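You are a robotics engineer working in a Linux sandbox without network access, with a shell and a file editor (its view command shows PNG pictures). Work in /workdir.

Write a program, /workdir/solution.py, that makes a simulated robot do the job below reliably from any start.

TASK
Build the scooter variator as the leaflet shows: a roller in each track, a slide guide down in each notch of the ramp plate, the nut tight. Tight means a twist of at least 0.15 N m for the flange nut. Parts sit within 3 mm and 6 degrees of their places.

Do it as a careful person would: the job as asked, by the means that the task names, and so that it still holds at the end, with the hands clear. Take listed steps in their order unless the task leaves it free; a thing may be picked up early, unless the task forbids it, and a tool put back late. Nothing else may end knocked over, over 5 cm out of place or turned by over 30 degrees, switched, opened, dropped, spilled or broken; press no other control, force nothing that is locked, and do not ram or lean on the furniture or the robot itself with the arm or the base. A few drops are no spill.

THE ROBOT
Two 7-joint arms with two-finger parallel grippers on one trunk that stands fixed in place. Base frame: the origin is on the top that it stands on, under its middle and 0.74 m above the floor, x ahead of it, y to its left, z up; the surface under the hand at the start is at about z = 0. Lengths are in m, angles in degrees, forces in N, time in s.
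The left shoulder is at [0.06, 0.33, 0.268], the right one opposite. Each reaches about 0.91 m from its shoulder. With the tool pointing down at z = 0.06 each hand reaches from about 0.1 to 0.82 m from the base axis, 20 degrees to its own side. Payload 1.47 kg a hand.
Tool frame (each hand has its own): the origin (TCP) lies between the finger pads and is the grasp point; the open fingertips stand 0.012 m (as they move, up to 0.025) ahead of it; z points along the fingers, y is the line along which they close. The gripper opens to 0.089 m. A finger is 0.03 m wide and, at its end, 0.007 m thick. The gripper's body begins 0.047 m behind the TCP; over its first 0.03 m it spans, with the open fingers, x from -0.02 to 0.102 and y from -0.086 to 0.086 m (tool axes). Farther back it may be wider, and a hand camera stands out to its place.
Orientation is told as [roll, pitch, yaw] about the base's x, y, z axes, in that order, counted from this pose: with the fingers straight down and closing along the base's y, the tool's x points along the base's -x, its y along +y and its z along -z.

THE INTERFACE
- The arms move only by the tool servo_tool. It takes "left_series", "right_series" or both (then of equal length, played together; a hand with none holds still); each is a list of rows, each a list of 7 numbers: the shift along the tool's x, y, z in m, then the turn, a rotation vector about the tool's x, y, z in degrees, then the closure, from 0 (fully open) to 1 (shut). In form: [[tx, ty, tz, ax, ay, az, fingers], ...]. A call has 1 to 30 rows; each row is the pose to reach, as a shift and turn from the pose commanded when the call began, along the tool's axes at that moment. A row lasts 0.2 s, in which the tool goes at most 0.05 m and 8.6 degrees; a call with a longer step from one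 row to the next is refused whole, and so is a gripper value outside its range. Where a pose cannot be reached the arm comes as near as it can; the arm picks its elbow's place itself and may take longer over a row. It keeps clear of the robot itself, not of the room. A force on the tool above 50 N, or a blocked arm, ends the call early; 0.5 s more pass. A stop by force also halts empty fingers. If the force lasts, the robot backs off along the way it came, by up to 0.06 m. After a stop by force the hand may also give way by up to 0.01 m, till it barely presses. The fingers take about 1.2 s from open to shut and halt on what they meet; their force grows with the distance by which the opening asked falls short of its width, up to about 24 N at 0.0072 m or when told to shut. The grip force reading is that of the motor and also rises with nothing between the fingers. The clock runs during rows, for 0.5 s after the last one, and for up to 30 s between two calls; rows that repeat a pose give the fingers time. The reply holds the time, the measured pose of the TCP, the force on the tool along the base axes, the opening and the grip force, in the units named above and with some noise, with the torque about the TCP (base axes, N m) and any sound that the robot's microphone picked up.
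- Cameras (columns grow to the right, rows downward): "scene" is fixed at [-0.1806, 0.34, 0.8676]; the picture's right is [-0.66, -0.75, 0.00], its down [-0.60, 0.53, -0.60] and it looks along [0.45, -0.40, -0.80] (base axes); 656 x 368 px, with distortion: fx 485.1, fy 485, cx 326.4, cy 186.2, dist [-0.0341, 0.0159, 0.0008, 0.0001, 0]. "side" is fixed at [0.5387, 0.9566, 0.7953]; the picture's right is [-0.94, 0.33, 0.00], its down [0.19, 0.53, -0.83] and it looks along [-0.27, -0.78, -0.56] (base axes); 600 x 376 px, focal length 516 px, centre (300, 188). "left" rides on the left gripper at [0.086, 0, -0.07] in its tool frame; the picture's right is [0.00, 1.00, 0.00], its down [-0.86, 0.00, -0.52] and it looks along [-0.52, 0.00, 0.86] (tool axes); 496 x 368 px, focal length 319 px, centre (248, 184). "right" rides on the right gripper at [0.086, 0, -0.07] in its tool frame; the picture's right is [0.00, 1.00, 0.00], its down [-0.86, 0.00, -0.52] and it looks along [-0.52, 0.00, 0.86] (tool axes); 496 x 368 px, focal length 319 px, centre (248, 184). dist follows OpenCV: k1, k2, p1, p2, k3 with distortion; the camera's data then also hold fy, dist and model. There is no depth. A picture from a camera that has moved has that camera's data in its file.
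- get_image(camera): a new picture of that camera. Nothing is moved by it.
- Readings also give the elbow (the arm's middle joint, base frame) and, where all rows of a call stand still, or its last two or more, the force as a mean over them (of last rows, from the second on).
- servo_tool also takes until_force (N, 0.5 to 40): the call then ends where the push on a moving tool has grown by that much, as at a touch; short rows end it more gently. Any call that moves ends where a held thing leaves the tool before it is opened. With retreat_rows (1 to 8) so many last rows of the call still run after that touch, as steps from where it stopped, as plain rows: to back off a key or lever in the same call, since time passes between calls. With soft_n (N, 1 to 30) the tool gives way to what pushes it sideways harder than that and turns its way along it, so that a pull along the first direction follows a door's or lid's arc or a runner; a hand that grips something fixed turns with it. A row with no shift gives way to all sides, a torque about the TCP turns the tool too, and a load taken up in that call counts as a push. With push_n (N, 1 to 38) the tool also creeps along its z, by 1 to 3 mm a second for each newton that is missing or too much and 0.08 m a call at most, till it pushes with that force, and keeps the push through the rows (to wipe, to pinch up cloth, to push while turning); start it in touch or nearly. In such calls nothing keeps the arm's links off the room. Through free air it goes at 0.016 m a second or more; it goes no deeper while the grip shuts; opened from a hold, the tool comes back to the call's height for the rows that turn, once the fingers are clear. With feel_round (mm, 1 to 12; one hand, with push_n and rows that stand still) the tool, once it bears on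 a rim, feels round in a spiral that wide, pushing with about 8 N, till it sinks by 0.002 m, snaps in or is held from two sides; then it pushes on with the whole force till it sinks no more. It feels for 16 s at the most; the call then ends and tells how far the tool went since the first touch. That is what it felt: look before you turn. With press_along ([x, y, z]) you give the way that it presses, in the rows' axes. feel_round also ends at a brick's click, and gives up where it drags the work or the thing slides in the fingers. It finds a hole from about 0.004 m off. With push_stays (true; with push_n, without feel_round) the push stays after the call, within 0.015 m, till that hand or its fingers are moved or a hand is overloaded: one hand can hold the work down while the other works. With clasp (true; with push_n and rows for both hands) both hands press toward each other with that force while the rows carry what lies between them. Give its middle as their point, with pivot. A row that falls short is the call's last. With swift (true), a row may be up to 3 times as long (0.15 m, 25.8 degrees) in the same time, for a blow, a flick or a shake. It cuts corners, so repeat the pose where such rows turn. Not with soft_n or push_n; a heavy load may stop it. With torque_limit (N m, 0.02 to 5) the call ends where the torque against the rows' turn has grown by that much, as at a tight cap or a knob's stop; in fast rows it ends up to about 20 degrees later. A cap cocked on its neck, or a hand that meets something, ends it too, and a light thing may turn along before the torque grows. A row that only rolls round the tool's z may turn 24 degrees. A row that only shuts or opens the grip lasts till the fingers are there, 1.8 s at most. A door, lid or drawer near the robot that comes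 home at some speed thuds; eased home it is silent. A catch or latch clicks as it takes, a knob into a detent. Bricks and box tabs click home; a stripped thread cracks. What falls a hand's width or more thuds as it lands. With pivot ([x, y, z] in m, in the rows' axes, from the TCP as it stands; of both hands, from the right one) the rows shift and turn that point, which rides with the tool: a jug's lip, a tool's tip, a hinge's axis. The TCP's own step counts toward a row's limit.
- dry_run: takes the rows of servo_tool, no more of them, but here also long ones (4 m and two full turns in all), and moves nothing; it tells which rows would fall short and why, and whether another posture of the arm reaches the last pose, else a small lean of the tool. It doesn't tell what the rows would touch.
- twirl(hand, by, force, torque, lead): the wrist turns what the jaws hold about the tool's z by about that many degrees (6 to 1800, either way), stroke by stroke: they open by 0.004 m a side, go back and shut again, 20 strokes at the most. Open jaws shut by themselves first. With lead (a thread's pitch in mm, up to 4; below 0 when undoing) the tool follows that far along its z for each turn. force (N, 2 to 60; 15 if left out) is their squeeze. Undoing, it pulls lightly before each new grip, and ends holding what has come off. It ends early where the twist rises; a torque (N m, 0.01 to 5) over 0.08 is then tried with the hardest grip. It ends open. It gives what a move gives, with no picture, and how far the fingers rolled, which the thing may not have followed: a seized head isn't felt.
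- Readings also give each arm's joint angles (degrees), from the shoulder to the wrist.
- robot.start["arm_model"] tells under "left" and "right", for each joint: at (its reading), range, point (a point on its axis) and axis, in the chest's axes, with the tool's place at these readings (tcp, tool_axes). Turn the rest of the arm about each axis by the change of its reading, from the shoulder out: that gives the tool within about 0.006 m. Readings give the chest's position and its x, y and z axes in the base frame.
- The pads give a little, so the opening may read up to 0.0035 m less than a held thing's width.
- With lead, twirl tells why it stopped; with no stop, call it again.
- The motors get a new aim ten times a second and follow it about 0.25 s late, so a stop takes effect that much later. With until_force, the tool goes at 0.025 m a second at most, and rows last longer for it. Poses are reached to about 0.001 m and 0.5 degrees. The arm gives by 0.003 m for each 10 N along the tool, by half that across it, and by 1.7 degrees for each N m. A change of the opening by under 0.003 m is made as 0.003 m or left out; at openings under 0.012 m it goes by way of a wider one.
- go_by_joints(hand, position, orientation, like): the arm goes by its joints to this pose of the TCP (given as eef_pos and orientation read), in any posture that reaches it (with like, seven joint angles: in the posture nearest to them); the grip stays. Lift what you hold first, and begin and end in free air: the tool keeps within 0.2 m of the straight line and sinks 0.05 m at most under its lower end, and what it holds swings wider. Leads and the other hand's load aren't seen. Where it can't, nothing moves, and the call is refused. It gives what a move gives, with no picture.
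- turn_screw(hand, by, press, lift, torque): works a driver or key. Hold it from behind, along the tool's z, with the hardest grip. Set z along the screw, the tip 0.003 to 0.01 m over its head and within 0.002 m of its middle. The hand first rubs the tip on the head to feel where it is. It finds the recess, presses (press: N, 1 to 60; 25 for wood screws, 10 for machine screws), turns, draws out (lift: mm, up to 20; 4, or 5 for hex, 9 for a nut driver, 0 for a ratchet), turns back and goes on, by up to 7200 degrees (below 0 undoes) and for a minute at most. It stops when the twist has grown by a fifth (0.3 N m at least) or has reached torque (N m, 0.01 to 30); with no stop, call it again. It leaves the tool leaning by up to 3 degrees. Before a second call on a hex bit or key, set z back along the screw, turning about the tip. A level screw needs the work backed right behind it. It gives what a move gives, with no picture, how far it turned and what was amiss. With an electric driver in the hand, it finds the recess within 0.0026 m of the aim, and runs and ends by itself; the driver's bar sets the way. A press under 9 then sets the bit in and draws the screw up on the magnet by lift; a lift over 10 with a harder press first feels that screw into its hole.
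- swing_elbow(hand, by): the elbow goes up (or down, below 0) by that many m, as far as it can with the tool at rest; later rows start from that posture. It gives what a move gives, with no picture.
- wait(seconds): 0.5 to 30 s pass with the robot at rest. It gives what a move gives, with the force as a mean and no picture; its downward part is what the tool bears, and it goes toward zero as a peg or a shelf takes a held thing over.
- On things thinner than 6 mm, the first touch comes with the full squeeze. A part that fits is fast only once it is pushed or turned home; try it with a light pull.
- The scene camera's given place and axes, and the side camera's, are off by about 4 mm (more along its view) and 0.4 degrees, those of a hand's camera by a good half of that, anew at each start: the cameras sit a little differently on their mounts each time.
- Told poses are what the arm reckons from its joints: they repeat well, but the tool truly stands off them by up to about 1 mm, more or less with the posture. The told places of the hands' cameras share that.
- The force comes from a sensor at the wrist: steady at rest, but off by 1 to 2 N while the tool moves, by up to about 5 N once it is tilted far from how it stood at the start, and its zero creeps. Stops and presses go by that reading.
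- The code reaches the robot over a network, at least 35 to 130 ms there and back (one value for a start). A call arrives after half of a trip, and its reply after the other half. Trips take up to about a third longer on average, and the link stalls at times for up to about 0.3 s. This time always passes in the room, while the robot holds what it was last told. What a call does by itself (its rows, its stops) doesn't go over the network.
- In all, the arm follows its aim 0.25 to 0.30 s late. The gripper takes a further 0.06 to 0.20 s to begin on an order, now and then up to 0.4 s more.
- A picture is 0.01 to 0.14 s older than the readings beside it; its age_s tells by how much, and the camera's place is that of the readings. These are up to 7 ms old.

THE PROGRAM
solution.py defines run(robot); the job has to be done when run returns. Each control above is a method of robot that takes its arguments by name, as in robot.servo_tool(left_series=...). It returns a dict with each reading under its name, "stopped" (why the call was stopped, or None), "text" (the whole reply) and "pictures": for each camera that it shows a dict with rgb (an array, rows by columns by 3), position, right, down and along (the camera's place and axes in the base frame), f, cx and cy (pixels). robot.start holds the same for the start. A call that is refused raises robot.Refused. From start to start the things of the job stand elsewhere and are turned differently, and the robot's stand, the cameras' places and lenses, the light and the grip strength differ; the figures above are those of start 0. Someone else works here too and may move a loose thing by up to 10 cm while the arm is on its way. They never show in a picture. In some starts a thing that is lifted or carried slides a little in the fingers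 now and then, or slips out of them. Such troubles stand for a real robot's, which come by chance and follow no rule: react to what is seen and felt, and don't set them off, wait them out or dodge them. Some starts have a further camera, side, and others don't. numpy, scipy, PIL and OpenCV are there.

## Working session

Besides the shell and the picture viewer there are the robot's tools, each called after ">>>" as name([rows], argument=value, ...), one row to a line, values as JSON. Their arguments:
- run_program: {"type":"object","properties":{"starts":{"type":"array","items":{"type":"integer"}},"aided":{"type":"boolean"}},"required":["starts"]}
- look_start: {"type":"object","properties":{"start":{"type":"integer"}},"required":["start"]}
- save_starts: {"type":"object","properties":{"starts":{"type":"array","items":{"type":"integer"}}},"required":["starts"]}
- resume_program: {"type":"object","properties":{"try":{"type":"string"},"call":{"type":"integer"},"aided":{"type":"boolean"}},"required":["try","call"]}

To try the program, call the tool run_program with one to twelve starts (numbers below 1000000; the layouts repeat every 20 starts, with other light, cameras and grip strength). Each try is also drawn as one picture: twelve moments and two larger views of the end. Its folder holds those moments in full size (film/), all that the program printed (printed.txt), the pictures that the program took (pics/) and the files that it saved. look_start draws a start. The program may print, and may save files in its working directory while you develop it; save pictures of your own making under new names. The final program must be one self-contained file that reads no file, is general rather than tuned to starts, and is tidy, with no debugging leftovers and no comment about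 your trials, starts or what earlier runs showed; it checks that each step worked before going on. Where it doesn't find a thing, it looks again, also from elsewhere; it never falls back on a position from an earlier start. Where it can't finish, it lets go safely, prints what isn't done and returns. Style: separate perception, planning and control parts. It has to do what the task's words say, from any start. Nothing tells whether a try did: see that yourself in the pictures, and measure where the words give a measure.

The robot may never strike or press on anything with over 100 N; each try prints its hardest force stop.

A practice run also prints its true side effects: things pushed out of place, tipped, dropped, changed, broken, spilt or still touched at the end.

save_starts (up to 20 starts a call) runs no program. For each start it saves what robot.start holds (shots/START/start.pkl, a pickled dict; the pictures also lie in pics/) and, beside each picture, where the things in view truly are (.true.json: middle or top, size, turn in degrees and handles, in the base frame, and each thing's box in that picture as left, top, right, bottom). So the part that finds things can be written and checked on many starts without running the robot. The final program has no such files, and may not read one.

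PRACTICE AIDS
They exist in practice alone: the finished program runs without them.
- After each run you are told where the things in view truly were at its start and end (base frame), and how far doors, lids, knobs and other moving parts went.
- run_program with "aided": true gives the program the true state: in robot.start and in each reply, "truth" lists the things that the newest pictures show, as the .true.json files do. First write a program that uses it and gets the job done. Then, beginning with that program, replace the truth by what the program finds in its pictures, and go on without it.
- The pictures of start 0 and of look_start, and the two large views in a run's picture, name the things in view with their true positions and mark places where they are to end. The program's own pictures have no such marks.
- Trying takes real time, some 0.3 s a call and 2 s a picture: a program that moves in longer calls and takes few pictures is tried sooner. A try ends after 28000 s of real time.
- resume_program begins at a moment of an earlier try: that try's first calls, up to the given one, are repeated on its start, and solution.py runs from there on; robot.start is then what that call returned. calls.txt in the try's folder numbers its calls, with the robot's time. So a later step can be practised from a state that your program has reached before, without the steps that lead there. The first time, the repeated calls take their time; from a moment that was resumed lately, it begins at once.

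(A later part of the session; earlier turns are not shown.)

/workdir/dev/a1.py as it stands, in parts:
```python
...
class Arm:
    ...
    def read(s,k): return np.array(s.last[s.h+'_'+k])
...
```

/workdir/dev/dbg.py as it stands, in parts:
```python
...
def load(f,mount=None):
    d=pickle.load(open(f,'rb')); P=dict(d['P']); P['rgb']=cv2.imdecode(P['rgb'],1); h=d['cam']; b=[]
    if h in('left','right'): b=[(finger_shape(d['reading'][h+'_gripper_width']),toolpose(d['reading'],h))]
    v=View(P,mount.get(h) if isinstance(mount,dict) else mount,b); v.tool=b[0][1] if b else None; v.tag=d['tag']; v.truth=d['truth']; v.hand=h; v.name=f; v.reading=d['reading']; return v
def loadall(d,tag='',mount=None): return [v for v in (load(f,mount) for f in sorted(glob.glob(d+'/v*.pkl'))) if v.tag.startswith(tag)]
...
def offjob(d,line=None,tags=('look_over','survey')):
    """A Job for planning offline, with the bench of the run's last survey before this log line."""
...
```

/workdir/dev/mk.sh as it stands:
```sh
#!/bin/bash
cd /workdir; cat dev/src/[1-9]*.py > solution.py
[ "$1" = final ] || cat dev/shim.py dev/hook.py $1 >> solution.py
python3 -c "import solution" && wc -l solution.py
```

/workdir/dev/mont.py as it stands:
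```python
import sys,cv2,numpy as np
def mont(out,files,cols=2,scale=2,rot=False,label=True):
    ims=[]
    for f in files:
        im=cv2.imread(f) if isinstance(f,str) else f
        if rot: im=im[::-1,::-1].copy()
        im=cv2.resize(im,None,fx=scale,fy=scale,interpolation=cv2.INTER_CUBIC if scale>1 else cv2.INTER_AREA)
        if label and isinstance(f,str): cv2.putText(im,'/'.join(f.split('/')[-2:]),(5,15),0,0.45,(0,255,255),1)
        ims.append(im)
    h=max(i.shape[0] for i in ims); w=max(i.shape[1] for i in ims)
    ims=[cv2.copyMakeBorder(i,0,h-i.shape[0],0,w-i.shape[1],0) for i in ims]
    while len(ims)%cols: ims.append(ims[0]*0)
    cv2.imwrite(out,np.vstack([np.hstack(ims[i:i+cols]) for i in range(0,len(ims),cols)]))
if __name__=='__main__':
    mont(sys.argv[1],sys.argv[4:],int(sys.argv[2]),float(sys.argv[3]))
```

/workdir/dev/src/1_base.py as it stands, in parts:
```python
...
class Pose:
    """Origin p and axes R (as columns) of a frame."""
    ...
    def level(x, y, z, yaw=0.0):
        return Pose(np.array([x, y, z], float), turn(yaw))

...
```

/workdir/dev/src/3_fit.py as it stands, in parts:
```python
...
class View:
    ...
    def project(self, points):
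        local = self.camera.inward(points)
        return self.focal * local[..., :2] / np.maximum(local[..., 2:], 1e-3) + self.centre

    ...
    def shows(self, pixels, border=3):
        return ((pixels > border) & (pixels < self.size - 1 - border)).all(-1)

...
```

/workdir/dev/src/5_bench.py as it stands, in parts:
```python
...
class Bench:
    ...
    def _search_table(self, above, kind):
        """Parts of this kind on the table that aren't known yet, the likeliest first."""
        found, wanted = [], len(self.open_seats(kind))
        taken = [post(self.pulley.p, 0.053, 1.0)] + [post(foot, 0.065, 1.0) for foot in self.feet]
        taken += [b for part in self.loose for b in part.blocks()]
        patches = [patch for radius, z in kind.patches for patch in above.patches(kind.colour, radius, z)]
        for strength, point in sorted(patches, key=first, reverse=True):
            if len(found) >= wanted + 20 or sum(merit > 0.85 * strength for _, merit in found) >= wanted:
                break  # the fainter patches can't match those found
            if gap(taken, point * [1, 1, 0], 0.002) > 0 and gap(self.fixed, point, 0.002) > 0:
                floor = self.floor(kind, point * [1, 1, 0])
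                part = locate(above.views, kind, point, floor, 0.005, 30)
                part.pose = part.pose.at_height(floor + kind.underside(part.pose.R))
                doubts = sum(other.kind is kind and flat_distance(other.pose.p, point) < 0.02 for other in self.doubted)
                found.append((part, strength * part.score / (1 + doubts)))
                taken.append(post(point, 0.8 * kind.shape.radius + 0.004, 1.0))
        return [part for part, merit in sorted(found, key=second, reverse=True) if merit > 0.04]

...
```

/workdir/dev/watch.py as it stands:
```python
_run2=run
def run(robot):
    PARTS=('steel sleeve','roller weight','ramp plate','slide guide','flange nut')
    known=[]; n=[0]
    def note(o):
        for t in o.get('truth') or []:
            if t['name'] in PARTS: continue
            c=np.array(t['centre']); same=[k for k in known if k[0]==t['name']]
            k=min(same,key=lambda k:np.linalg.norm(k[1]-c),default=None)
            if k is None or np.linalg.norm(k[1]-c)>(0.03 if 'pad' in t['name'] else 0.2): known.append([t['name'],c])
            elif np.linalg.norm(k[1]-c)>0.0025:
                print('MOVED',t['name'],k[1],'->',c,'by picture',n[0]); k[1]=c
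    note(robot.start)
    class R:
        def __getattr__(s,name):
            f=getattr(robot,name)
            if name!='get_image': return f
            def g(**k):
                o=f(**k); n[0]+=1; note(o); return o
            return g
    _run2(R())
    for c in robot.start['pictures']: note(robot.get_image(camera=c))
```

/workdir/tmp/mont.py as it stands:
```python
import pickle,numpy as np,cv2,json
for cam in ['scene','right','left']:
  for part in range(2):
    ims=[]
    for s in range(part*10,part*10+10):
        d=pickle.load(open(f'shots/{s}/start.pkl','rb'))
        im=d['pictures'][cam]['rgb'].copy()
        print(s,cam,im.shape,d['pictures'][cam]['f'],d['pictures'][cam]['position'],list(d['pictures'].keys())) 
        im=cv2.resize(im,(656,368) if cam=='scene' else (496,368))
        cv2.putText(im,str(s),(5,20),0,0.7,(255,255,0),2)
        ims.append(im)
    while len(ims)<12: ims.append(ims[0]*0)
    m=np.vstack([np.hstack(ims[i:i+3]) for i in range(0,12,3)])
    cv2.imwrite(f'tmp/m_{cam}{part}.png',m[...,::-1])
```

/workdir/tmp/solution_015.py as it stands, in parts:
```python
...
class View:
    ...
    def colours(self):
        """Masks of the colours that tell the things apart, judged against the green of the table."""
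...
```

View /workdir/tmp/a.png

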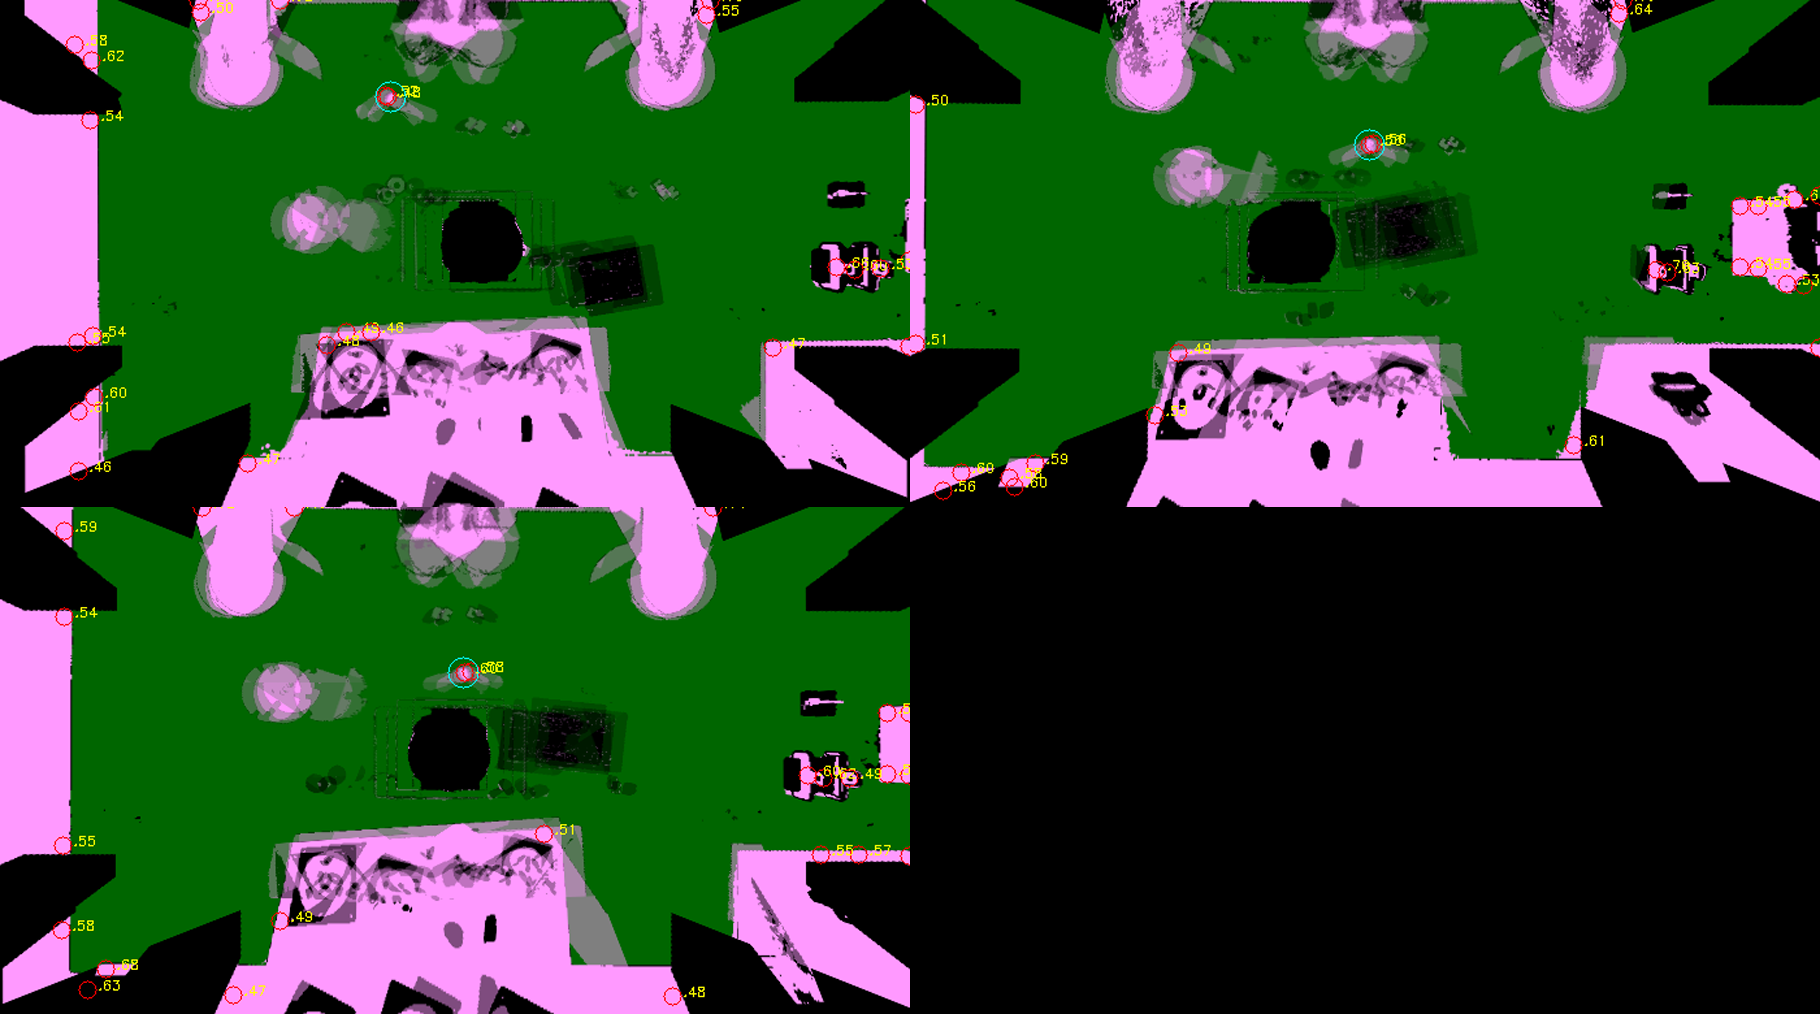

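```bash
cd /workdir && sed -i 's/if len(found) >= wanted + 20 or/if len(found) >= wanted + 40 or/' dev/src/5_bench.py && awk 'length>120' dev/src/*.py; dev/mk.sh dev/watch.py
```

```text
1903 solution.py
```

>>> run_program(starts=[206,209,210,211,212,213,214,215,216,217,218,219], aided=true)

```text
start 206: the program ran to its end; ended at 900 s after 482 calls; force stops 0; side effects: none; picture: runs/049_start206/film.png
truly, at the start (base frame, m): steel sleeve middle [0.129, -0.1, 0.021], turned 58.0 degrees; roller weight middle [0.38, 0.272, 0.016], turned 10.0 degrees; roller weight middle [0.388, 0.229, 0.016], turned 10.0 degrees; roller weight middle [0.395, 0.185, 0.016], turned 10.0 degrees; roller weight middle [0.437, 0.282, 0.016], turned -170.0 degrees; roller weight middle [0.444, 0.238, 0.016], turned -170.0 degrees; roller weight middle [0.451, 0.195, 0.016], turned -170.0 degrees; ramp plate middle [0.32, -0.213, 0.007], turned -164.0 degrees; slide guide middle [0.378, 0.124, 0.009], turned -118.0 degrees; slide guide middle [0.158, 0.068, 0.009], turned -126.0 degrees; flange nut middle [0.27, -0.085, 0.006], turned -78.0 degrees; new brake pad middle [0.395, 0.606, 0.031], turned -90.0 degrees; leaflet middle [0.601, 0.0, 0.133], turned -88.0 degrees; pad stand middle [0.395, 0.63, 0.01], turned -90.0 degrees; new brake pad middle [0.395, 0.654, 0.031], turned 90.0 degrees; roller board middle [0.416, 0.234, 0.004], turned -80.0 degrees
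truly, at the end (base frame, m): ramp plate middle [0.355, 0.04, 0.057], turned 179.0 degrees; slide guide middle [0.313, 0.041, 0.053], turned 180.0 degrees; slide guide middle [0.376, 0.076, 0.053], turned 59.0 degrees; slide guide middle [0.376, 0.004, 0.053], turned -61.0 degrees; flange nut middle [0.355, 0.04, 0.07], turned -105.0 degrees; roller board middle [0.415, 0.234, 0.004], turned -80.0 degrees; new brake pad middle [0.395, 0.606, 0.031], turned -90.0 degrees; pad stand middle [0.395, 0.63, 0.01], turned -90.0 degrees; new brake pad middle [0.395, 0.654, 0.031], turned 90.0 degrees
Setback: the sleeve slipped out of the fingers.
Setback: the roller slipped out of the fingers.
The variator is built and its nut is tight.

start 209: the program ran to its end; ended at 866 s after 450 calls; force stops 0; side effects: none; picture: runs/049_start209/film.png
truly, at the start (base frame, m): steel sleeve middle [0.234, 0.063, 0.021], turned -5.0 degrees; roller weight middle [0.35, 0.103, 0.016], turned -9.0 degrees; roller weight middle [0.343, 0.06, 0.016], turned -9.0 degrees; roller weight middle [0.336, 0.016, 0.016], turned -9.0 degrees; roller weight middle [0.407, 0.094, 0.016], turned 171.0 degrees; roller weight middle [0.399, 0.05, 0.016], turned 171.0 degrees; roller weight middle [0.392, 0.007, 0.016], turned 171.0 degrees; ramp plate middle [0.246, -0.275, 0.007], turned -158.0 degrees; slide guide middle [0.483, -0.021, 0.009], turned -76.0 degrees; slide guide middle [0.214, -0.02, 0.009], turned -119.0 degrees; slide guide middle [0.456, 0.084, 0.009], turned -45.0 degrees; flange nut middle [0.486, -0.15, 0.006], turned -16.0 degrees; roller board middle [0.371, 0.055, 0.004], turned -99.0 degrees; leaflet middle [0.627, -0.132, 0.133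], turned -90.0 degrees
truly, at the end (base frame, m): ramp plate middle [0.355, -0.11, 0.057], turned -60.0 degrees; slide guide middle [0.313, -0.11, 0.053], turned -180.0 degrees; slide guide middle [0.376, -0.074, 0.053], turned 60.0 degrees; slide guide middle [0.376, -0.146, 0.053], turned -60.0 degrees; flange nut middle [0.355, -0.11, 0.07], turned -105.0 degrees; new brake pad middle [0.395, 0.456, 0.031], turned -90.0 degrees; new brake pad middle [0.395, 0.504, 0.031], turned 90.0 degrees; pad stand middle [0.395, 0.48, 0.01], turned -90.0 degrees; leaflet middle [0.624, 0.57, 0.133], turned -90.0 degrees; leaflet middle [0.627, -0.132, 0.133], turned -90.0 degrees; roller board middle [0.37, 0.055, 0.004], turned -100.0 degrees
Setback: the sleeve isn't where it was seen.
Setback: the roller slipped out of the fingers.
The variator is built and its nut is tight.

start 210: the program ran to its end; ended at 863 s after 440 calls; force stops 0; side effects: none; picture: runs/049_start210/film.png
truly, at the start (base frame, m): steel sleeve middle [0.155, -0.057, 0.021], turned 48.0 degrees; roller weight middle [0.288, 0.15, 0.016], turned 30.0 degrees; roller weight middle [0.311, 0.113, 0.016], turned 30.0 degrees; roller weight middle [0.333, 0.075, 0.016], turned 30.0 degrees; roller weight middle [0.338, 0.179, 0.016], turned -150.0 degrees; roller weight middle [0.36, 0.142, 0.016], turned -150.0 degrees; roller weight middle [0.382, 0.104, 0.016], turned -150.0 degrees; ramp plate middle [0.39, -0.336, 0.007], turned -74.0 degrees; slide guide middle [0.497, -0.149, 0.009], turned -68.0 degrees; slide guide middle [0.496, -0.046, 0.009], turned 175.0 degrees; slide guide middle [0.369, 0.002, 0.009], turned -104.0 degrees; flange nut middle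 [0.286, -0.257, 0.006], turned 16.0 degrees; leaflet middle [0.628, -0.081, 0.133], turned -90.0 degrees; roller board middle [0.335, 0.127, 0.004], turned -60.0 degrees; new brake pad middle [0.395, 0.456, 0.031], turned -90.0 degrees
truly, at the end (base frame, m): ramp plate middle [0.355, -0.109, 0.057], turned -60.0 degrees; slide guide middle [0.376, -0.146, 0.053], turned -60.0 degrees; slide guide middle [0.376, -0.074, 0.053], turned 60.0 degrees; slide guide middle [0.313, -0.11, 0.053], turned 180.0 degrees; flange nut middle [0.355, -0.11, 0.07], turned 15.0 degrees; new brake pad middle [0.395, 0.456, 0.031], turned -90.0 degrees; pad pin middle [0.275, 0.496, 0.016], turned -88.0 degrees; new brake pad middle [0.395, 0.504, 0.031], turned 90.0 degrees; pad stand middle [0.395, 0.48, 0.01], turned -90.0 degrees; pin rest middle [0.275, 0.494, 0.007], turned -90.0 degrees; roller board middle [0.335, 0.127, 0.004], turned -60.0 degrees; leaflet middle [0.623, 0.57, 0.133], turned -90.0 degrees
Setback: the flange nut isn't where it was seen.
Setback: the flange nut isn't where it was seen.
The variator is built and its nut is tight.

start 211: the program ran to its end; ended at 902 s after 462 calls; force stops 0; side effects: none; picture: runs/049_start211/film.png
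truly, at the start (base frame, m): steel sleeve middle [0.467, -0.15, 0.021], turned -88.0 degrees; roller weight middle [0.312, 0.201, 0.016], turned 18.0 degrees; roller weight middle [0.326, 0.159, 0.016], turned 18.0 degrees; roller weight middle [0.339, 0.117, 0.016], turned 18.0 degrees; roller weight middle [0.367, 0.218, 0.016], turned -162.0 degrees; roller weight middle [0.38, 0.176, 0.016], turned -162.0 degrees; roller weight middle [0.394, 0.134, 0.016], turned -162.0 degrees; ramp plate middle [0.344, -0.287, 0.007], turned 97.0 degrees; slide guide middle [0.485, 0.182, 0.009], turned -129.0 degrees; slide guide middle [0.187, 0.081, 0.009], turned 88.0 degrees; slide guide middle [0.26, 0.253, 0.009], turned 105.0 degrees; flange nut middle [0.222, -0.085, 0.006], turned 138.0 degrees; roller board middle [0.353, 0.167, 0.004], turned -72.0 degrees; leaflet middle [0.624, -0.01, 0.133], turned -90.0 degrees; new brake pad middle [0.395, 0.556, 0.031], turned -90.0 degrees; pad stand middle [0.395, 0.58, 0.01], turned -90.0 degrees
truly, at the end (base frame, m): ramp plate middle [0.355, -0.009, 0.057], turned 180.0 degrees; slide guide middle [0.376, -0.046, 0.053], turned -60.0 degrees; slide guide middle [0.376, 0.026, 0.053], turned 60.0 degrees; slide guide middle [0.313, -0.01, 0.053], turned 180.0 degrees; flange nut middle [0.355, -0.01, 0.07], turned 134.0 degrees; new brake pad middle [0.395, 0.556, 0.031], turned -90.0 degrees; roller board middle [0.353, 0.167, 0.004], turned -72.0 degrees; pad pin middle [0.275, 0.596, 0.016], turned -88.0 degrees; pad stand middle [0.395, 0.58, 0.01], turned -90.0 degrees; new brake pad middle [0.395, 0.604, 0.031], turned 90.0 degrees; pin rest middle [0.275, 0.594, 0.007], turned -90.0 degrees
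Setback: the sleeve isn't where it was seen.
Setback: the roller slipped out of the fingers.
The variator is built and its nut is tight.

start 212: the program ran to its end; ended at 945 s after 446 calls; force stops 0; side effects: none; picture: runs/049_start212/film.png
truly, at the start (base frame, m): steel sleeve middle [0.408, -0.286, 0.021], turned -77.0 degrees; roller weight middle [0.284, 0.243, 0.016], turned 10.0 degrees; roller weight middle [0.291, 0.2, 0.016], turned 10.0 degrees; roller weight middle [0.299, 0.156, 0.016], turned 10.0 degrees; roller weight middle [0.34, 0.253, 0.016], turned -170.0 degrees; roller weight middle [0.348, 0.209, 0.016], turned -170.0 degrees; roller weight middle [0.355, 0.166, 0.016], turned -170.0 degrees; ramp plate middle [0.208, -0.209, 0.007], turned 10.0 degrees; slide guide middle [0.237, -0.07, 0.009], turned 174.0 degrees; slide guide middle [0.361, 0.101, 0.009], turned 78.0 degrees; slide guide middle [0.469, 0.347, 0.009], turned -110.0 degrees; flange nut middle [0.312, -0.273, 0.006], turned 72.0 degrees; roller board middle [0.319, 0.205, 0.004], turned -80.0 degrees; leaflet middle [0.551, 0.045, 0.133], turned -76.0 degrees
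truly, at the end (base frame, m): ramp plate middle [0.354, -0.01, 0.057], turned 60.0 degrees; slide guide middle [0.313, -0.01, 0.053], turned -180.0 degrees; slide guide middle [0.376, 0.026, 0.053], turned 61.0 degrees; slide guide middle [0.376, -0.046, 0.053], turned -60.0 degrees; flange nut middle [0.355, -0.01, 0.07], turned 134.0 degrees; roller board middle [0.319, 0.205, 0.004], turned -80.0 degrees; new brake pad middle [0.395, 0.556, 0.031], turned -90.0 degrees; pad stand middle [0.395, 0.58, 0.01], turned -90.0 degrees; new brake pad middle [0.395, 0.604, 0.031], turned 90.0 degrees; leaflet middle [0.551, 0.045, 0.133], turned -76.0 degrees
Setback: the roller isn't where it was seen.
Setback: no roller is in sight.
The variator is built and its nut is tight.

start 213: the program ran to its end; ended at 900 s after 493 calls; force stops 0; side effects: none; picture: runs/049_start213/film.png
truly, at the start (base frame, m): steel sleeve middle [0.381, 0.208, 0.021], turned -67.0 degrees; roller weight middle [0.245, 0.334, 0.016], turned -6.0 degrees; roller weight middle [0.241, 0.29, 0.016], turned -6.0 degrees; roller weight middle [0.236, 0.247, 0.016], turned -6.0 degrees; roller weight middle [0.302, 0.328, 0.016], turned 174.0 degrees; roller weight middle [0.298, 0.285, 0.016], turned 174.0 degrees; roller weight middle [0.293, 0.241, 0.016], turned 174.0 degrees; ramp plate middle [0.167, -0.001, 0.007], turned 32.0 degrees; slide guide middle [0.561, 0.368, 0.009], turned 132.0 degrees; slide guide middle [0.198, 0.128, 0.009], turned 21.0 degrees; slide guide middle [0.341, 0.381, 0.009], turned 25.0 degrees; flange nut middle [0.345, -0.177, 0.006], turned 30.0 degrees; new brake pad middle [0.345, 0.656, 0.031], turned -90.0 degrees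; new brake pad middle [0.345, 0.704, 0.031], turned 90.0 degrees; pad stand middle [0.345, 0.68, 0.01], turned -90.0 degrees; leaflet middle [0.569, 0.055, 0.133], turned -87.0 degrees
truly, at the end (base frame, m): ramp plate middle [0.305, 0.09, 0.057], turned 60.0 degrees; slide guide middle [0.326, 0.126, 0.054], turned 60.0 degrees; slide guide middle [0.264, 0.09, 0.053], turned -180.0 degrees; slide guide middle [0.326, 0.054, 0.053], turned -60.0 degrees; flange nut middle [0.305, 0.09, 0.07], turned 138.0 degrees; roller board middle [0.269, 0.288, 0.004], turned -96.0 degrees; new brake pad middle [0.345, 0.656, 0.031], turned -90.0 degrees; pad stand middle [0.345, 0.68, 0.01], turned -90.0 degrees
Setback: the fingers missed the slide guide.
The variator is built and its nut is tight.

start 214: the program ran to its end; ended at 805 s after 423 calls; force stops 0; side effects: none; picture: runs/049_start214/film.png
truly, at the start (base frame, m): steel sleeve middle [0.416, 0.149, 0.021], turned 161.0 degrees; roller weight middle [0.24, 0.238, 0.016], turned -2.0 degrees; roller weight middle [0.239, 0.194, 0.016], turned -2.0 degrees; roller weight middle [0.237, 0.15, 0.016], turned -2.0 degrees; roller weight middle [0.297, 0.236, 0.016], turned 178.0 degrees; roller weight middle [0.296, 0.192, 0.016], turned 178.0 degrees; roller weight middle [0.294, 0.148, 0.016], turned 178.0 degrees; ramp plate middle [0.387, -0.217, 0.007], turned 60.0 degrees; slide guide middle [0.472, -0.124, 0.009], turned 30.0 degrees; slide guide middle [0.398, 0.323, 0.009], turned -47.0 degrees; slide guide middle [0.481, -0.051, 0.009], turned 175.0 degrees; flange nut middle [0.201, 0.05, 0.006], turned -73.0 degrees; leaflet middle [0.616, -0.029, 0.133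], turned -94.0 degrees; new brake pad middle [0.395, 0.556, 0.031], turned -90.0 degrees; pad stand middle [0.395, 0.58, 0.01], turned -90.0 degrees; new brake pad middle [0.395, 0.604, 0.031], turned 90.0 degrees
truly, at the end (base frame, m): ramp plate middle [0.355, -0.01, 0.057], turned 59.0 degrees; slide guide middle [0.376, 0.026, 0.053], turned 60.0 degrees; slide guide middle [0.314, -0.01, 0.053], turned 179.0 degrees; slide guide middle [0.376, -0.046, 0.053], turned -61.0 degrees; flange nut middle [0.355, -0.01, 0.07], turned -163.0 degrees; new brake pad middle [0.395, 0.556, 0.031], turned -90.0 degrees; roller board middle [0.267, 0.193, 0.004], turned -92.0 degrees; pad stand middle [0.395, 0.58, 0.01], turned -90.0 degrees; new brake pad middle [0.395, 0.604, 0.031], turned 90.0 degrees
Setback: the sleeve isn't where it was seen.
The variator is built and its nut is tight.

start 215: the program ran to its end; ended at 717 s after 384 calls; force stops 0; side effects: none; picture: runs/049_start215/film.png
truly, at the start (base frame, m): steel sleeve middle [0.235, 0.012, 0.021], turned 3.0 degrees; roller weight middle [0.31, 0.22, 0.016], turned -6.0 degrees; roller weight middle [0.306, 0.176, 0.016], turned -6.0 degrees; roller weight middle [0.301, 0.132, 0.016], turned -6.0 degrees; roller weight middle [0.367, 0.214, 0.016], turned 174.0 degrees; roller weight middle [0.363, 0.17, 0.016], turned 174.0 degrees; roller weight middle [0.358, 0.126, 0.016], turned 174.0 degrees; ramp plate middle [0.253, -0.265, 0.007], turned -156.0 degrees; slide guide middle [0.124, 0.005, 0.009], turned 67.0 degrees; slide guide middle [0.423, 0.097, 0.009], turned 123.0 degrees; slide guide middle [0.418, 0.25, 0.009], turned 81.0 degrees; flange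 nut middle [0.409, -0.187, 0.006], turned -64.0 degrees; leaflet middle [0.593, -0.041, 0.133], turned -86.0 degrees; roller board middle [0.334, 0.173, 0.004], turned -96.0 degrees; new brake pad middle [0.395, 0.556, 0.031], turned -90.0 degrees; pad stand middle [0.395, 0.58, 0.01], turned -90.0 degrees
truly, at the end (base frame, m): ramp plate middle [0.356, -0.01, 0.057], turned 179.0 degrees; slide guide middle [0.313, -0.01, 0.053], turned -180.0 degrees; slide guide middle [0.376, 0.026, 0.053], turned 60.0 degrees; slide guide middle [0.376, -0.046, 0.053], turned -60.0 degrees; flange nut middle [0.355, -0.01, 0.07], turned -41.0 degrees; new brake pad middle [0.395, 0.556, 0.031], turned -90.0 degrees; roller board middle [0.334, 0.173, 0.004], turned -96.0 degrees; pad pin middle [0.275, 0.596, 0.016], turned -88.0 degrees; pad stand middle [0.395, 0.58, 0.01], turned -90.0 degrees; new brake pad middle [0.395, 0.604, 0.031], turned 90.0 degrees; pin rest middle [0.275, 0.594, 0.007], turned -90.0 degrees
The variator is built and its nut is tight.

start 216: the program ran to its end; ended at 688 s after 355 calls; force stops 0; side effects: none; picture: runs/049_start216/film.png
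truly, at the start (base frame, m): steel sleeve middle [0.194, 0.146, 0.021], turned 73.0 degrees; roller weight middle [0.321, 0.258, 0.016], turned -8.0 degrees; roller weight middle [0.315, 0.214, 0.016], turned -8.0 degrees; roller weight middle [0.308, 0.171, 0.016], turned -8.0 degrees; roller weight middle [0.378, 0.249, 0.016], turned 172.0 degrees; roller weight middle [0.371, 0.206, 0.016], turned 172.0 degrees; roller weight middle [0.365, 0.162, 0.016], turned 172.0 degrees; ramp plate middle [0.371, -0.301, 0.007], turned -130.0 degrees; slide guide middle [0.355, -0.193, 0.009], turned -101.0 degrees; slide guide middle [0.474, 0.202, 0.009], turned 101.0 degrees; slide guide middle [0.209, -0.085, 0.009], turned 152.0 degrees; flange nut middle [0.259, -0.137, 0.006], turned 79.0 degrees; leaflet middle [0.611, 0.082, 0.133], turned -87.0 degrees; roller board middle [0.343, 0.21, 0.004], turned -98.0 degrees; new brake pad middle [0.395, 0.556, 0.031], turned -90.0 degrees; pad pin middle [0.275, 0.596, 0.016], turned -88.0 degrees
truly, at the end (base frame, m): ramp plate middle [0.355, -0.01, 0.057], turned -61.0 degrees; slide guide middle [0.376, -0.046, 0.053], turned -60.0 degrees; slide guide middle [0.376, 0.026, 0.053], turned 59.0 degrees; slide guide middle [0.313, -0.01, 0.053], turned -180.0 degrees; flange nut middle [0.355, -0.01, 0.07], turned -34.0 degrees; roller board middle [0.343, 0.21, 0.004], turned -98.0 degrees; new brake pad middle [0.395, 0.556, 0.031], turned -90.0 degrees; pad pin middle [0.275, 0.596, 0.016], turned -88.0 degrees; pad stand middle [0.395, 0.58, 0.01], turned -90.0 degrees; new brake pad middle [0.395, 0.604, 0.031], turned 90.0 degrees; pin rest middle [0.275, 0.594, 0.007], turned -90.0 degrees
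The variator is built and its nut is tight.

start 217: the program ran to its end; ended at 757 s after 377 calls; force stops 0; side effects: none; picture: runs/049_start217/film.png
truly, at the start (base frame, m): steel sleeve middle [0.291, 0.176, 0.021], turned -173.0 degrees; roller weight middle [0.379, 0.243, 0.016], turned -10.0 degrees; roller weight middle [0.371, 0.199, 0.016], turned -10.0 degrees; roller weight middle [0.364, 0.156, 0.016], turned -10.0 degrees; roller weight middle [0.435, 0.233, 0.016], turned 170.0 degrees; roller weight middle [0.428, 0.19, 0.016], turned 170.0 degrees; roller weight middle [0.42, 0.147, 0.016], turned 170.0 degrees; ramp plate middle [0.295, -0.234, 0.007], turned -110.0 degrees; slide guide middle [0.247, 0.091, 0.009], turned 138.0 degrees; slide guide middle [0.448, -0.1, 0.009], turned -3.0 degrees; slide guide middle [0.482, 0.067, 0.009], turned 108.0 degrees; flange nut middle [0.191, 0.09, 0.006], turned 47.0 degrees; roller board middle [0.399, 0.195, 0.004], turned -100.0 degrees; leaflet middle [0.618, -0.002, 0.133], turned -87.0 degrees; new brake pad middle [0.395, 0.556, 0.031], turned -90.0 degrees
truly, at the end (base frame, m): ramp plate middle [0.355, -0.01, 0.057], turned -60.0 degrees; slide guide middle [0.376, -0.046, 0.053], turned -60.0 degrees; slide guide middle [0.313, -0.01, 0.053], turned 179.0 degrees; slide guide middle [0.376, 0.026, 0.053], turned 60.0 degrees; flange nut middle [0.355, -0.01, 0.07], turned -110.0 degrees; roller board middle [0.399, 0.195, 0.004], turned -100.0 degrees
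The variator is built and its nut is tight.

start 218: the program ran to its end; ended at 821 s after 440 calls; force stops 0; side effects: none; picture: runs/049_start218/film.png
truly, at the start (base frame, m): steel sleeve middle [0.361, 0.22, 0.021], turned -35.0 degrees; roller weight middle [0.165, 0.269, 0.016], turned 14.0 degrees; roller weight middle [0.176, 0.226, 0.016], turned 14.0 degrees; roller weight middle [0.186, 0.183, 0.016], turned 14.0 degrees; roller weight middle [0.221, 0.282, 0.016], turned -166.0 degrees; roller weight middle [0.231, 0.239, 0.016], turned -166.0 degrees; roller weight middle [0.242, 0.197, 0.016], turned -166.0 degrees; ramp plate middle [0.38, -0.127, 0.007], turned -106.0 degrees; slide guide middle [0.509, 0.4, 0.009], turned 10.0 degrees; slide guide middle [0.488, 0.353, 0.009], turned -174.0 degrees; slide guide middle [0.425, 0.341, 0.009], turned 119.0 degrees; flange nut middle [0.285, -0.072, 0.006], turned 88.0 degrees; leaflet middle [0.609, 0.086, 0.133], turned -92.0 degrees; new brake pad middle [0.395, 0.656, 0.031], turned -90.0 degrees; pad stand middle [0.395, 0.68, 0.01], turned -90.0 degrees; new brake pad middle [0.395, 0.704, 0.031], turned 90.0 degrees
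truly, at the end (base frame, m): ramp plate middle [0.355, 0.091, 0.057], turned -61.0 degrees; slide guide middle [0.313, 0.09, 0.053], turned 180.0 degrees; slide guide middle [0.376, 0.054, 0.053], turned -60.0 degrees; slide guide middle [0.376, 0.126, 0.053], turned 60.0 degrees; flange nut middle [0.355, 0.09, 0.07], turned 16.0 degrees; roller board middle [0.203, 0.233, 0.004], turned -76.0 degrees; new brake pad middle [0.395, 0.656, 0.031], turned -90.0 degrees; pad pin middle [0.275, 0.696, 0.016], turned -88.0 degrees
The variator is built and its nut is tight.

start 219: the program ran to its end; ended at 718 s after 381 calls; force stops 0; side effects: none; picture: runs/049_start219/film.png
truly, at the start (base frame, m): steel sleeve middle [0.107, -0.089, 0.021], turned -12.0 degrees; roller weight middle [0.169, 0.139, 0.016], turned -18.0 degrees; roller weight middle [0.155, 0.097, 0.016], turned -18.0 degrees; roller weight middle [0.141, 0.055, 0.016], turned -18.0 degrees; roller weight middle [0.223, 0.121, 0.016], turned 162.0 degrees; roller weight middle [0.209, 0.079, 0.016], turned 162.0 degrees; roller weight middle [0.196, 0.037, 0.016], turned 162.0 degrees; ramp plate middle [0.243, -0.41, 0.007], turned 133.0 degrees; slide guide middle [0.346, -0.285, 0.009], turned 34.0 degrees; slide guide middle [0.442, 0.152, 0.009], turned 2.0 degrees; slide guide middle [0.33, 0.073, 0.009], turned -29.0 degrees; flange nut middle [0.299, 0.022, 0.006], turned 90.0 degrees; leaflet middle [0.523, -0.146, 0.133], turned -99.0 degrees; new brake pad middle [0.345, 0.456, 0.031], turned -90.0 degrees; roller board middle [0.182, 0.088, 0.004], turned -108.0 degrees; pad stand middle [0.345, 0.48, 0.01], turned -90.0 degrees
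truly, at the end (base frame, m): ramp plate middle [0.305, -0.111, 0.057], turned 60.0 degrees; slide guide middle [0.326, -0.074, 0.053], turned 60.0 degrees; slide guide middle [0.326, -0.146, 0.053], turned -60.0 degrees; slide guide middle [0.263, -0.11, 0.053], turned 179.0 degrees; flange nut middle [0.305, -0.11, 0.07], turned 12.0 degrees; new brake pad middle [0.345, 0.456, 0.031], turned -90.0 degrees; new brake pad middle [0.345, 0.504, 0.031], turned 90.0 degrees; pad stand middle [0.345, 0.48, 0.01], turned -90.0 degrees; pad pin middle [0.225, 0.496, 0.016], turned -88.0 degrees; pin rest middle [0.225, 0.494, 0.007], turned -90.0 degrees; leaflet middle [0.523, -0.146, 0.133], turned -99.0 degrees; leaflet middle [0.573, 0.57, 0.133], turned -90.0 degrees; roller board middle [0.182, 0.088, 0.004], turned -108.0 degrees
The variator is built and its nut is tight.
```

```bash
cd /workdir && python3 dev/rep.py 049 | cut -c1-330; grep -n -E "PRINT|locate flange|settle flange|loose|picture.*examine flange" runs/049_start210/log.txt | cut -c1-300 | tail -22;  grep -n -E "PRINT|loose|stray" runs/049_start212/log.txt | cut -c1-500; grep -n -B14 "PRINT Setback" runs/049_start213/log.txt | cut -c1-200
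```

```text
049_start206 cal 0.5 0.6 0.62 | loc sle0.57 rol0.55 pla0.80 gui0.63 nut0.63 | held sle1:0.62/0.3 rol6:0.52/1.3 pla1:0.78/0.4 gui3:0.50/0.6 nut1:0.76/0.3 | seat sle0.11/1.2 rol0.08/2.7 pla0.51/0.5 gui0.55/0.6 nut0.68/0.3 | flips 3 F 4
     71:the sleeve slipped out of the fingers. 142:REFUSED 275:the roller slipped out of the fingers. 610:REFUSED
049_start209 cal 0.4 0.61 0.53 | loc sle0.01 rol0.43 pla0.43 gui0.57 nut0.61 | held sle1:0.40/0.1 rol6:0.46/3.5 pla1:0.57/0.4 gui3:0.34/1.2 nut1:0.49/0.3 | seat sle0.09/1.1 rol0.07/2.8 pla0.48/0.5 gui0.49/0.5 nut0.54/0.1 | flips 1 F 6
     59:the sleeve isn't where it was seen. 336:the roller slipped out of the fingers.
049_start210 cal 0.47 0.61 0.59 | loc sle0.54 rol0.59 pla0.64 gui0.68 nut0.12 | held sle1:0.66/0.3 rol6:0.59/1.3 pla1:0.74/0.5 gui3:0.62/0.4 nut1:0.69/0.1 | seat sle0.18/0.6 rol0.44/1.1 pla0.48/0.7 gui0.59/0.8 nut0.05/3.0 | flips 0 F 3
     534:the flange nut isn't where it was seen. 579:the flange nut isn't where it was seen.
049_start211 cal 0.4 0.56 0.6 | loc sle0.08 rol0.51 pla0.76 gui0.58 nut0.53 | held sle1:0.60/0.4 rol6:0.40/1.5 pla1:0.76/0.2 gui3:0.39/2.0 nut1:0.65/0.3 | seat sle0.12/1.0 rol0.08/2.5 pla0.56/0.5 gui0.47/0.6 nut0.63/0.2 | flips 2 F 8
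     52:the sleeve isn't where it was seen. 148:the roller slipped out of the fingers.
049_start212 cal 0.41 0.44 0.62 | loc sle0.66 rol0.30 pla0.64 gui0.46 nut0.73 | held sle1:0.68/0.2 rol6:0.49/1.9 pla1:0.60/0.2 gui3:0.37/0.5 nut1:0.70/0.2 | seat sle0.23/0.8 rol0.07/1.7 pla0.36/0.9 gui0.33/1.1 nut0.65/0.3 | flips 1 F 5
     313:the roller isn't where it was seen. 349:no roller is in sight.
049_start213 cal 0.34 0.59 0.63 | loc sle0.53 rol0.50 pla0.73 gui0.52 nut0.56 | held sle1:0.50/0.7 rol6:0.56/1.0 pla1:0.72/0.2 gui3:0.45/0.6 nut1:0.69/0.4 | seat sle0.16/0.2 rol0.43/1.1 pla0.55/0.6 gui0.09/2.7 nut0.70/0.2 | flips 4 F 5
     510:the fingers missed the slide guide.
049_start214 cal 0.34 0.53 0.56 | loc sle0.08 rol0.50 pla0.69 gui0.58 nut0.52 | held sle1:0.54/0.2 rol6:0.39/1.6 pla1:0.70/0.1 gui3:0.32/0.9 nut1:0.57/0.4 | seat sle0.09/1.0 rol0.36/1.2 pla0.45/0.5 gui0.55/1.0 nut0.59/0.7 | flips 2 F 11
     50:the sleeve isn't where it was seen.
049_start215 cal 0.36 0.54 0.57 | loc sle0.50 rol0.46 pla0.57 gui0.51 nut0.46 | held sle1:0.51/0.9 rol6:0.38/1.2 pla1:0.69/0.5 gui3:0.32/0.6 nut1:0.63/0.3 | seat sle0.17/1.0 rol0.38/1.0 pla0.48/0.7 gui0.53/0.5 nut0.58/0.5 | flips 1 F 8
049_start216 cal 0.33 0.58 0.55 | loc sle0.57 rol0.55 pla0.65 gui0.57 nut0.69 | held sle1:0.50/0.4 rol6:0.55/3.9 pla1:0.61/0.1 gui3:0.47/0.8 nut1:0.56/4.8 | seat sle0.17/0.7 rol0.44/1.3 pla0.42/0.9 gui0.52/1.0 nut0.49/0.2 | flips 0 F 4
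049_start217 cal 0.4 0.58 0.59 | loc sle0.51 rol0.51 pla0.69 gui0.59 nut0.70 | held sle1:0.60/0.4 rol6:0.52/2.0 pla1:0.69/0.2 gui3:0.51/0.9 nut1:0.54/0.1 | seat sle0.20/1.0 rol0.43/1.1 pla0.50/0.6 gui0.51/0.4 nut0.68/0.4 | flips 1 F 7
049_start218 cal 0.47 0.61 0.61 | loc sle0.57 rol0.60 pla0.76 gui0.70 nut0.70 | held sle1:0.57/0.7 rol6:0.50/1.4 pla1:0.73/0.7 gui3:0.52/0.8 nut1:0.73/0.2 | seat sle0.20/0.3 rol0.44/0.9 pla0.55/0.8 gui0.67/0.9 nut0.65/0.2 | flips 4 F 4
049_start219 cal 0.41 0.59 0.57 | loc sle0.51 rol0.49 pla0.70 gui0.64 nut0.55 | held sle1:0.47/0.6 rol6:0.38/1.7 pla1:0.69/1.0 gui3:0.43/0.5 nut1:0.65/0.2 | seat sle0.18/0.7 rol0.47/0.8 pla0.50/1.1 gui0.41/0.7 nut0.59/0.1 | flips 1 F 4
528:   # locate flange nut [316.7, 695.3, 11.0] [85.0, 84.1, -58.4] 0.26
529:   # settle flange nut 0.25
531:326 picture 89 left examine flange nut
532:   # locate flange nut [309.9, 692.3, 11.0] [61.8, 97.3, -42.5] 0.13
533:   # settle flange nut 0.13
534:   # PRINT Setback: the flange nut isn't where it was seen.
564:   # loose [('flange', [389, 687, 11], 0.26)]
572:356 picture 102 left examine flange nut
573:   # locate flange nut [395.1, 693.0, 11.0] [-114.1, 58.2, 78.4] 0.12
574:   # settle flange nut 0.12
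576:358 picture 103 left examine flange nut
577:   # locate flange nut [391.8, 689.7, 11.0] [91.4, 79.4, -62.8] 0.16
578:   # settle flange nut 0.15
579:   # PRINT Setback: the flange nut isn't where it was seen.
630:   # loose [('flange', [285, -257, 7], 0.45)]
638:409 picture 126 right examine flange nut
639:   # locate flange nut [285.1, -257.7, 6.0] [0.0, 0.0, 14.1] 0.6
640:   # settle flange nut 0.58
644:412 picture 127 right examine flange nut
645:   # locate flange nut [286.1, -257.5, 8.3] [0.3, 1.0, 15.4] 0.65
646:   # settle flange nut 0.64
684:   # PRINT The variator is built and its nut is tight.
40:   # loose [('ramp p', [209, -209, 8], 0.69), ('roller', [300, 157, 16], 0.38), ('roller', [292, 200, 16], 0.35), ('roller', [356, 166, 16], 0.35), ('roller', [285, 244, 10], 0.31), ('roller', [349, 210, 16], 0.31), ('roller', [341, 252, 10], 0.25), ('flange', [312, -273, 6], 0.58), ('sleeve', [409, -286, 21], 0.61), ('slide ', [238, -70, 9], 0.5), ('slide ', [361, 102, 9], 0.45), ('slide ', [470, 348, 8], 0.39)]
313:   # PRINT Setback: the roller isn't where it was seen.
346:   # loose [('ramp p', [208, -209, 8], 0.7), ('flange', [312, -273, 6], 0.56), ('slide ', [238, -70, 9], 0.51), ('slide ', [361, 102, 9], 0.44), ('slide ', [470, 349, 10], 0.39)]
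347:   # stray roller [328.6, 2.1, 52.1] [27.2, 81.0, 135.7] 0.23
348:   # stray roller [331.4, -23.7, 40.1] [91.1, -8.6, 56.4] 0.44
349:   # PRINT Setback: no roller is in sight.
403:   # loose [('ramp p', [208, -209, 8], 0.59), ('roller', [341, 253, 10], 0.22), ('flange', [312, -273, 6], 0.55), ('slide ', [236, -69, 9], 0.42), ('slide ', [470, 348, 10], 0.38), ('slide ', [361, 102, 9], 0.39)]
404:   # stray roller [329.5, 1.7, 51.2] [19.4, 79.4, 129.7] 0.13
683:   # PRINT The variator is built and its nut is tight.
496-   # locate slide guide [198.2, 128.6, 8.5] [0.0, 0.0, 22.0] 0.59
497-   # settle slide guide 0.63
498-333 t=489.3 go_by l [0.1978, 0.1285, 0.1226] [0.1, 0.0, -157.9] F[0.1, -0.2, 0.7] w=0.0285 J[56, -40, 0, 169, 0, 50, 78]   
499-334 t=492.6 servo l [0.1984, 0.1287, 0.062] [0.1, 0.0, -158.0] F[0.3, 0.0, 0.8] w=0.0285 J[55, -26, 0, 174, 0, 33, 78] {'until_force': 8}  
500-   # off [0.2, 0.1, 0.0]
501-335 picture 75 left examine slide guide
502-   # locate slide guide [198.5, 128.3, 9.4] [0.1, 0.6, 21.8] 0.66
503-   # settle slide guide 0.73
504-336 t=496.2 servo l [0.1976, 0.1285, 0.0494] [0.0, 0.0, -158.0] F[0.1, -0.3, 1.0] w=0.0285 J[55, -23, 0, 174, 0, 29, 78]   
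505-   # off [-0.4, 0.4, 0.4]
506-337 t=497.7 servo l [0.1979, 0.1287, 0.0352] [0.0, 0.0, -158.0] F[-0.2, -0.4, 0.6] w=0.0285 J[55, -18, 0, 174, 0, 24, 77] {'until_force': 6}  
507-   # off [-0.1, 0.6, -0.3]
508-338 t=499.2 servo l [0.1978, 0.1286, 0.036] [0.0, 0.0, -158.0] F[0.0, -0.5, 0.5] w=0.0 J[55, -19, 0, 174, 0, 24, 77]   
509-339 t=500.6 servo l [0.1978, 0.1286, 0.0359] [0.0, 0.0, -158.0] F[0.2, -0.4, 0.5] w=0.0281 J[55, -19, 0, 174, 0, 24, 77]   
510:   # PRINT Setback: the fingers missed the slide guide.
```

```bash
cd /workdir && grep -n loose runs/049_start210/log.txt | cut -c1-420; grep -n -E "locate roller|settle roller|seated" runs/049_start212/log.txt | awk '{print $3,$4,$NF}' | tr '\n' ';'; cat > tmp/q3.py <<'E'
exec(open('/workdir/dev/dbg.py').read())
d='/workdir/runs/049_start210'
job=offjob(d,564)
V=job.views
pose=Pose.level(0.286,-0.257,0.006)
ims=[]
for v in V:
    u=v.project(pose.p)
    if v.shows(u):
        u=u.astype(int); c=np.pad(v.rgb,((30,30),(30,30),(0,0)))[u[1]:u[1]+60,u[0]:u[0]+60,::-1]; m=np.pad(v.colours['brass'],30)[u[1]:u[1]+60,u[0]:u[0]+60]
        ims+= [cv2.resize(np.ascontiguousarray(c),(368,368),interpolation=0),cv2.resize(np.dstack([m*255]*3).astype(np.uint8),(368,368),interpolation=0)]
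d='/workdir/runs/049_start212'
ims+=[load(d+f'/v{i:03d}.pkl').rgb[...,::-1] for i in (2,9,13)]
ims+=[v.rgb[...,::-1] for v in loadall(d,'examine roller')[10:13]]
mont('tmp/a.png',ims,4,1)
E
python3 tmp/q3.py
```

```text
40:   # loose [('ramp p', [389, -339, 8], 0.58), ('roller', [382, 103, 16], 0.55), ('roller', [332, 74, 16], 0.54), ('roller', [338, 179, 16], 0.55), ('roller', [288, 151, 16], 0.56), ('roller', [360, 142, 16], 0.52), ('roller', [310, 113, 16], 0.51), ('flange', [307, 699, 11], 0.28), ('sleeve', [152, -57, 21], 0.78), ('slide ', [496, -151, 9], 0.62), ('slide ', [369, 1, 9], 0.58), ('slide ', [496, -47, 9], 0.56)]
564:   # loose [('flange', [389, 687, 11], 0.26)]
630:   # loose [('flange', [285, -257, 7], 0.45)]
seated sleeve 0.23;locate roller 0.41;settle roller 0.41;locate roller 0.45;settle roller 0.55;seated roller 0.32;locate roller 0.39;settle roller 0.38;locate roller 0.45;settle roller 0.54;seated roller 0.5;locate roller 0.37;settle roller 0.38;locate roller 0.41;settle roller 0.42;seated roller 0.49;locate roller 0.36;settle roller 0.36;locate roller 0.46;settle roller 0.56;seated roller 0.29;locate roller 0.39;settle roller 0.39;locate roller 0.48;settle roller 0.6;seated roller 0.46;locate roller 0.34;settle roller 0.34;locate roller 0.3;settle roller 0.28;seated roller 0.57;seated roller 0.63;seated roller 0.48;seated roller 0.56;seated roller 0.11;seated roller 0.57;seated roller 0.44;seated roller 0.41;seated roller 0.33;seated roller 0.31;seated roller 0.07;seated roller 0.41;locate roller 0.37;settle roller 0.35;locate roller 0.37;settle roller 0.4;seated roller 0.43;seated roller 0.46;seated roller 0.3;seated roller 0.29;seated roller 0.49;seated roller 0.4;seated ramp 0.44;seated ramp 0.36;seated slide 0.53;seated slide 0.38;seated slide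 0.45;seated slide 0.33;seated slide 0.36;seated flange 0.65;
```

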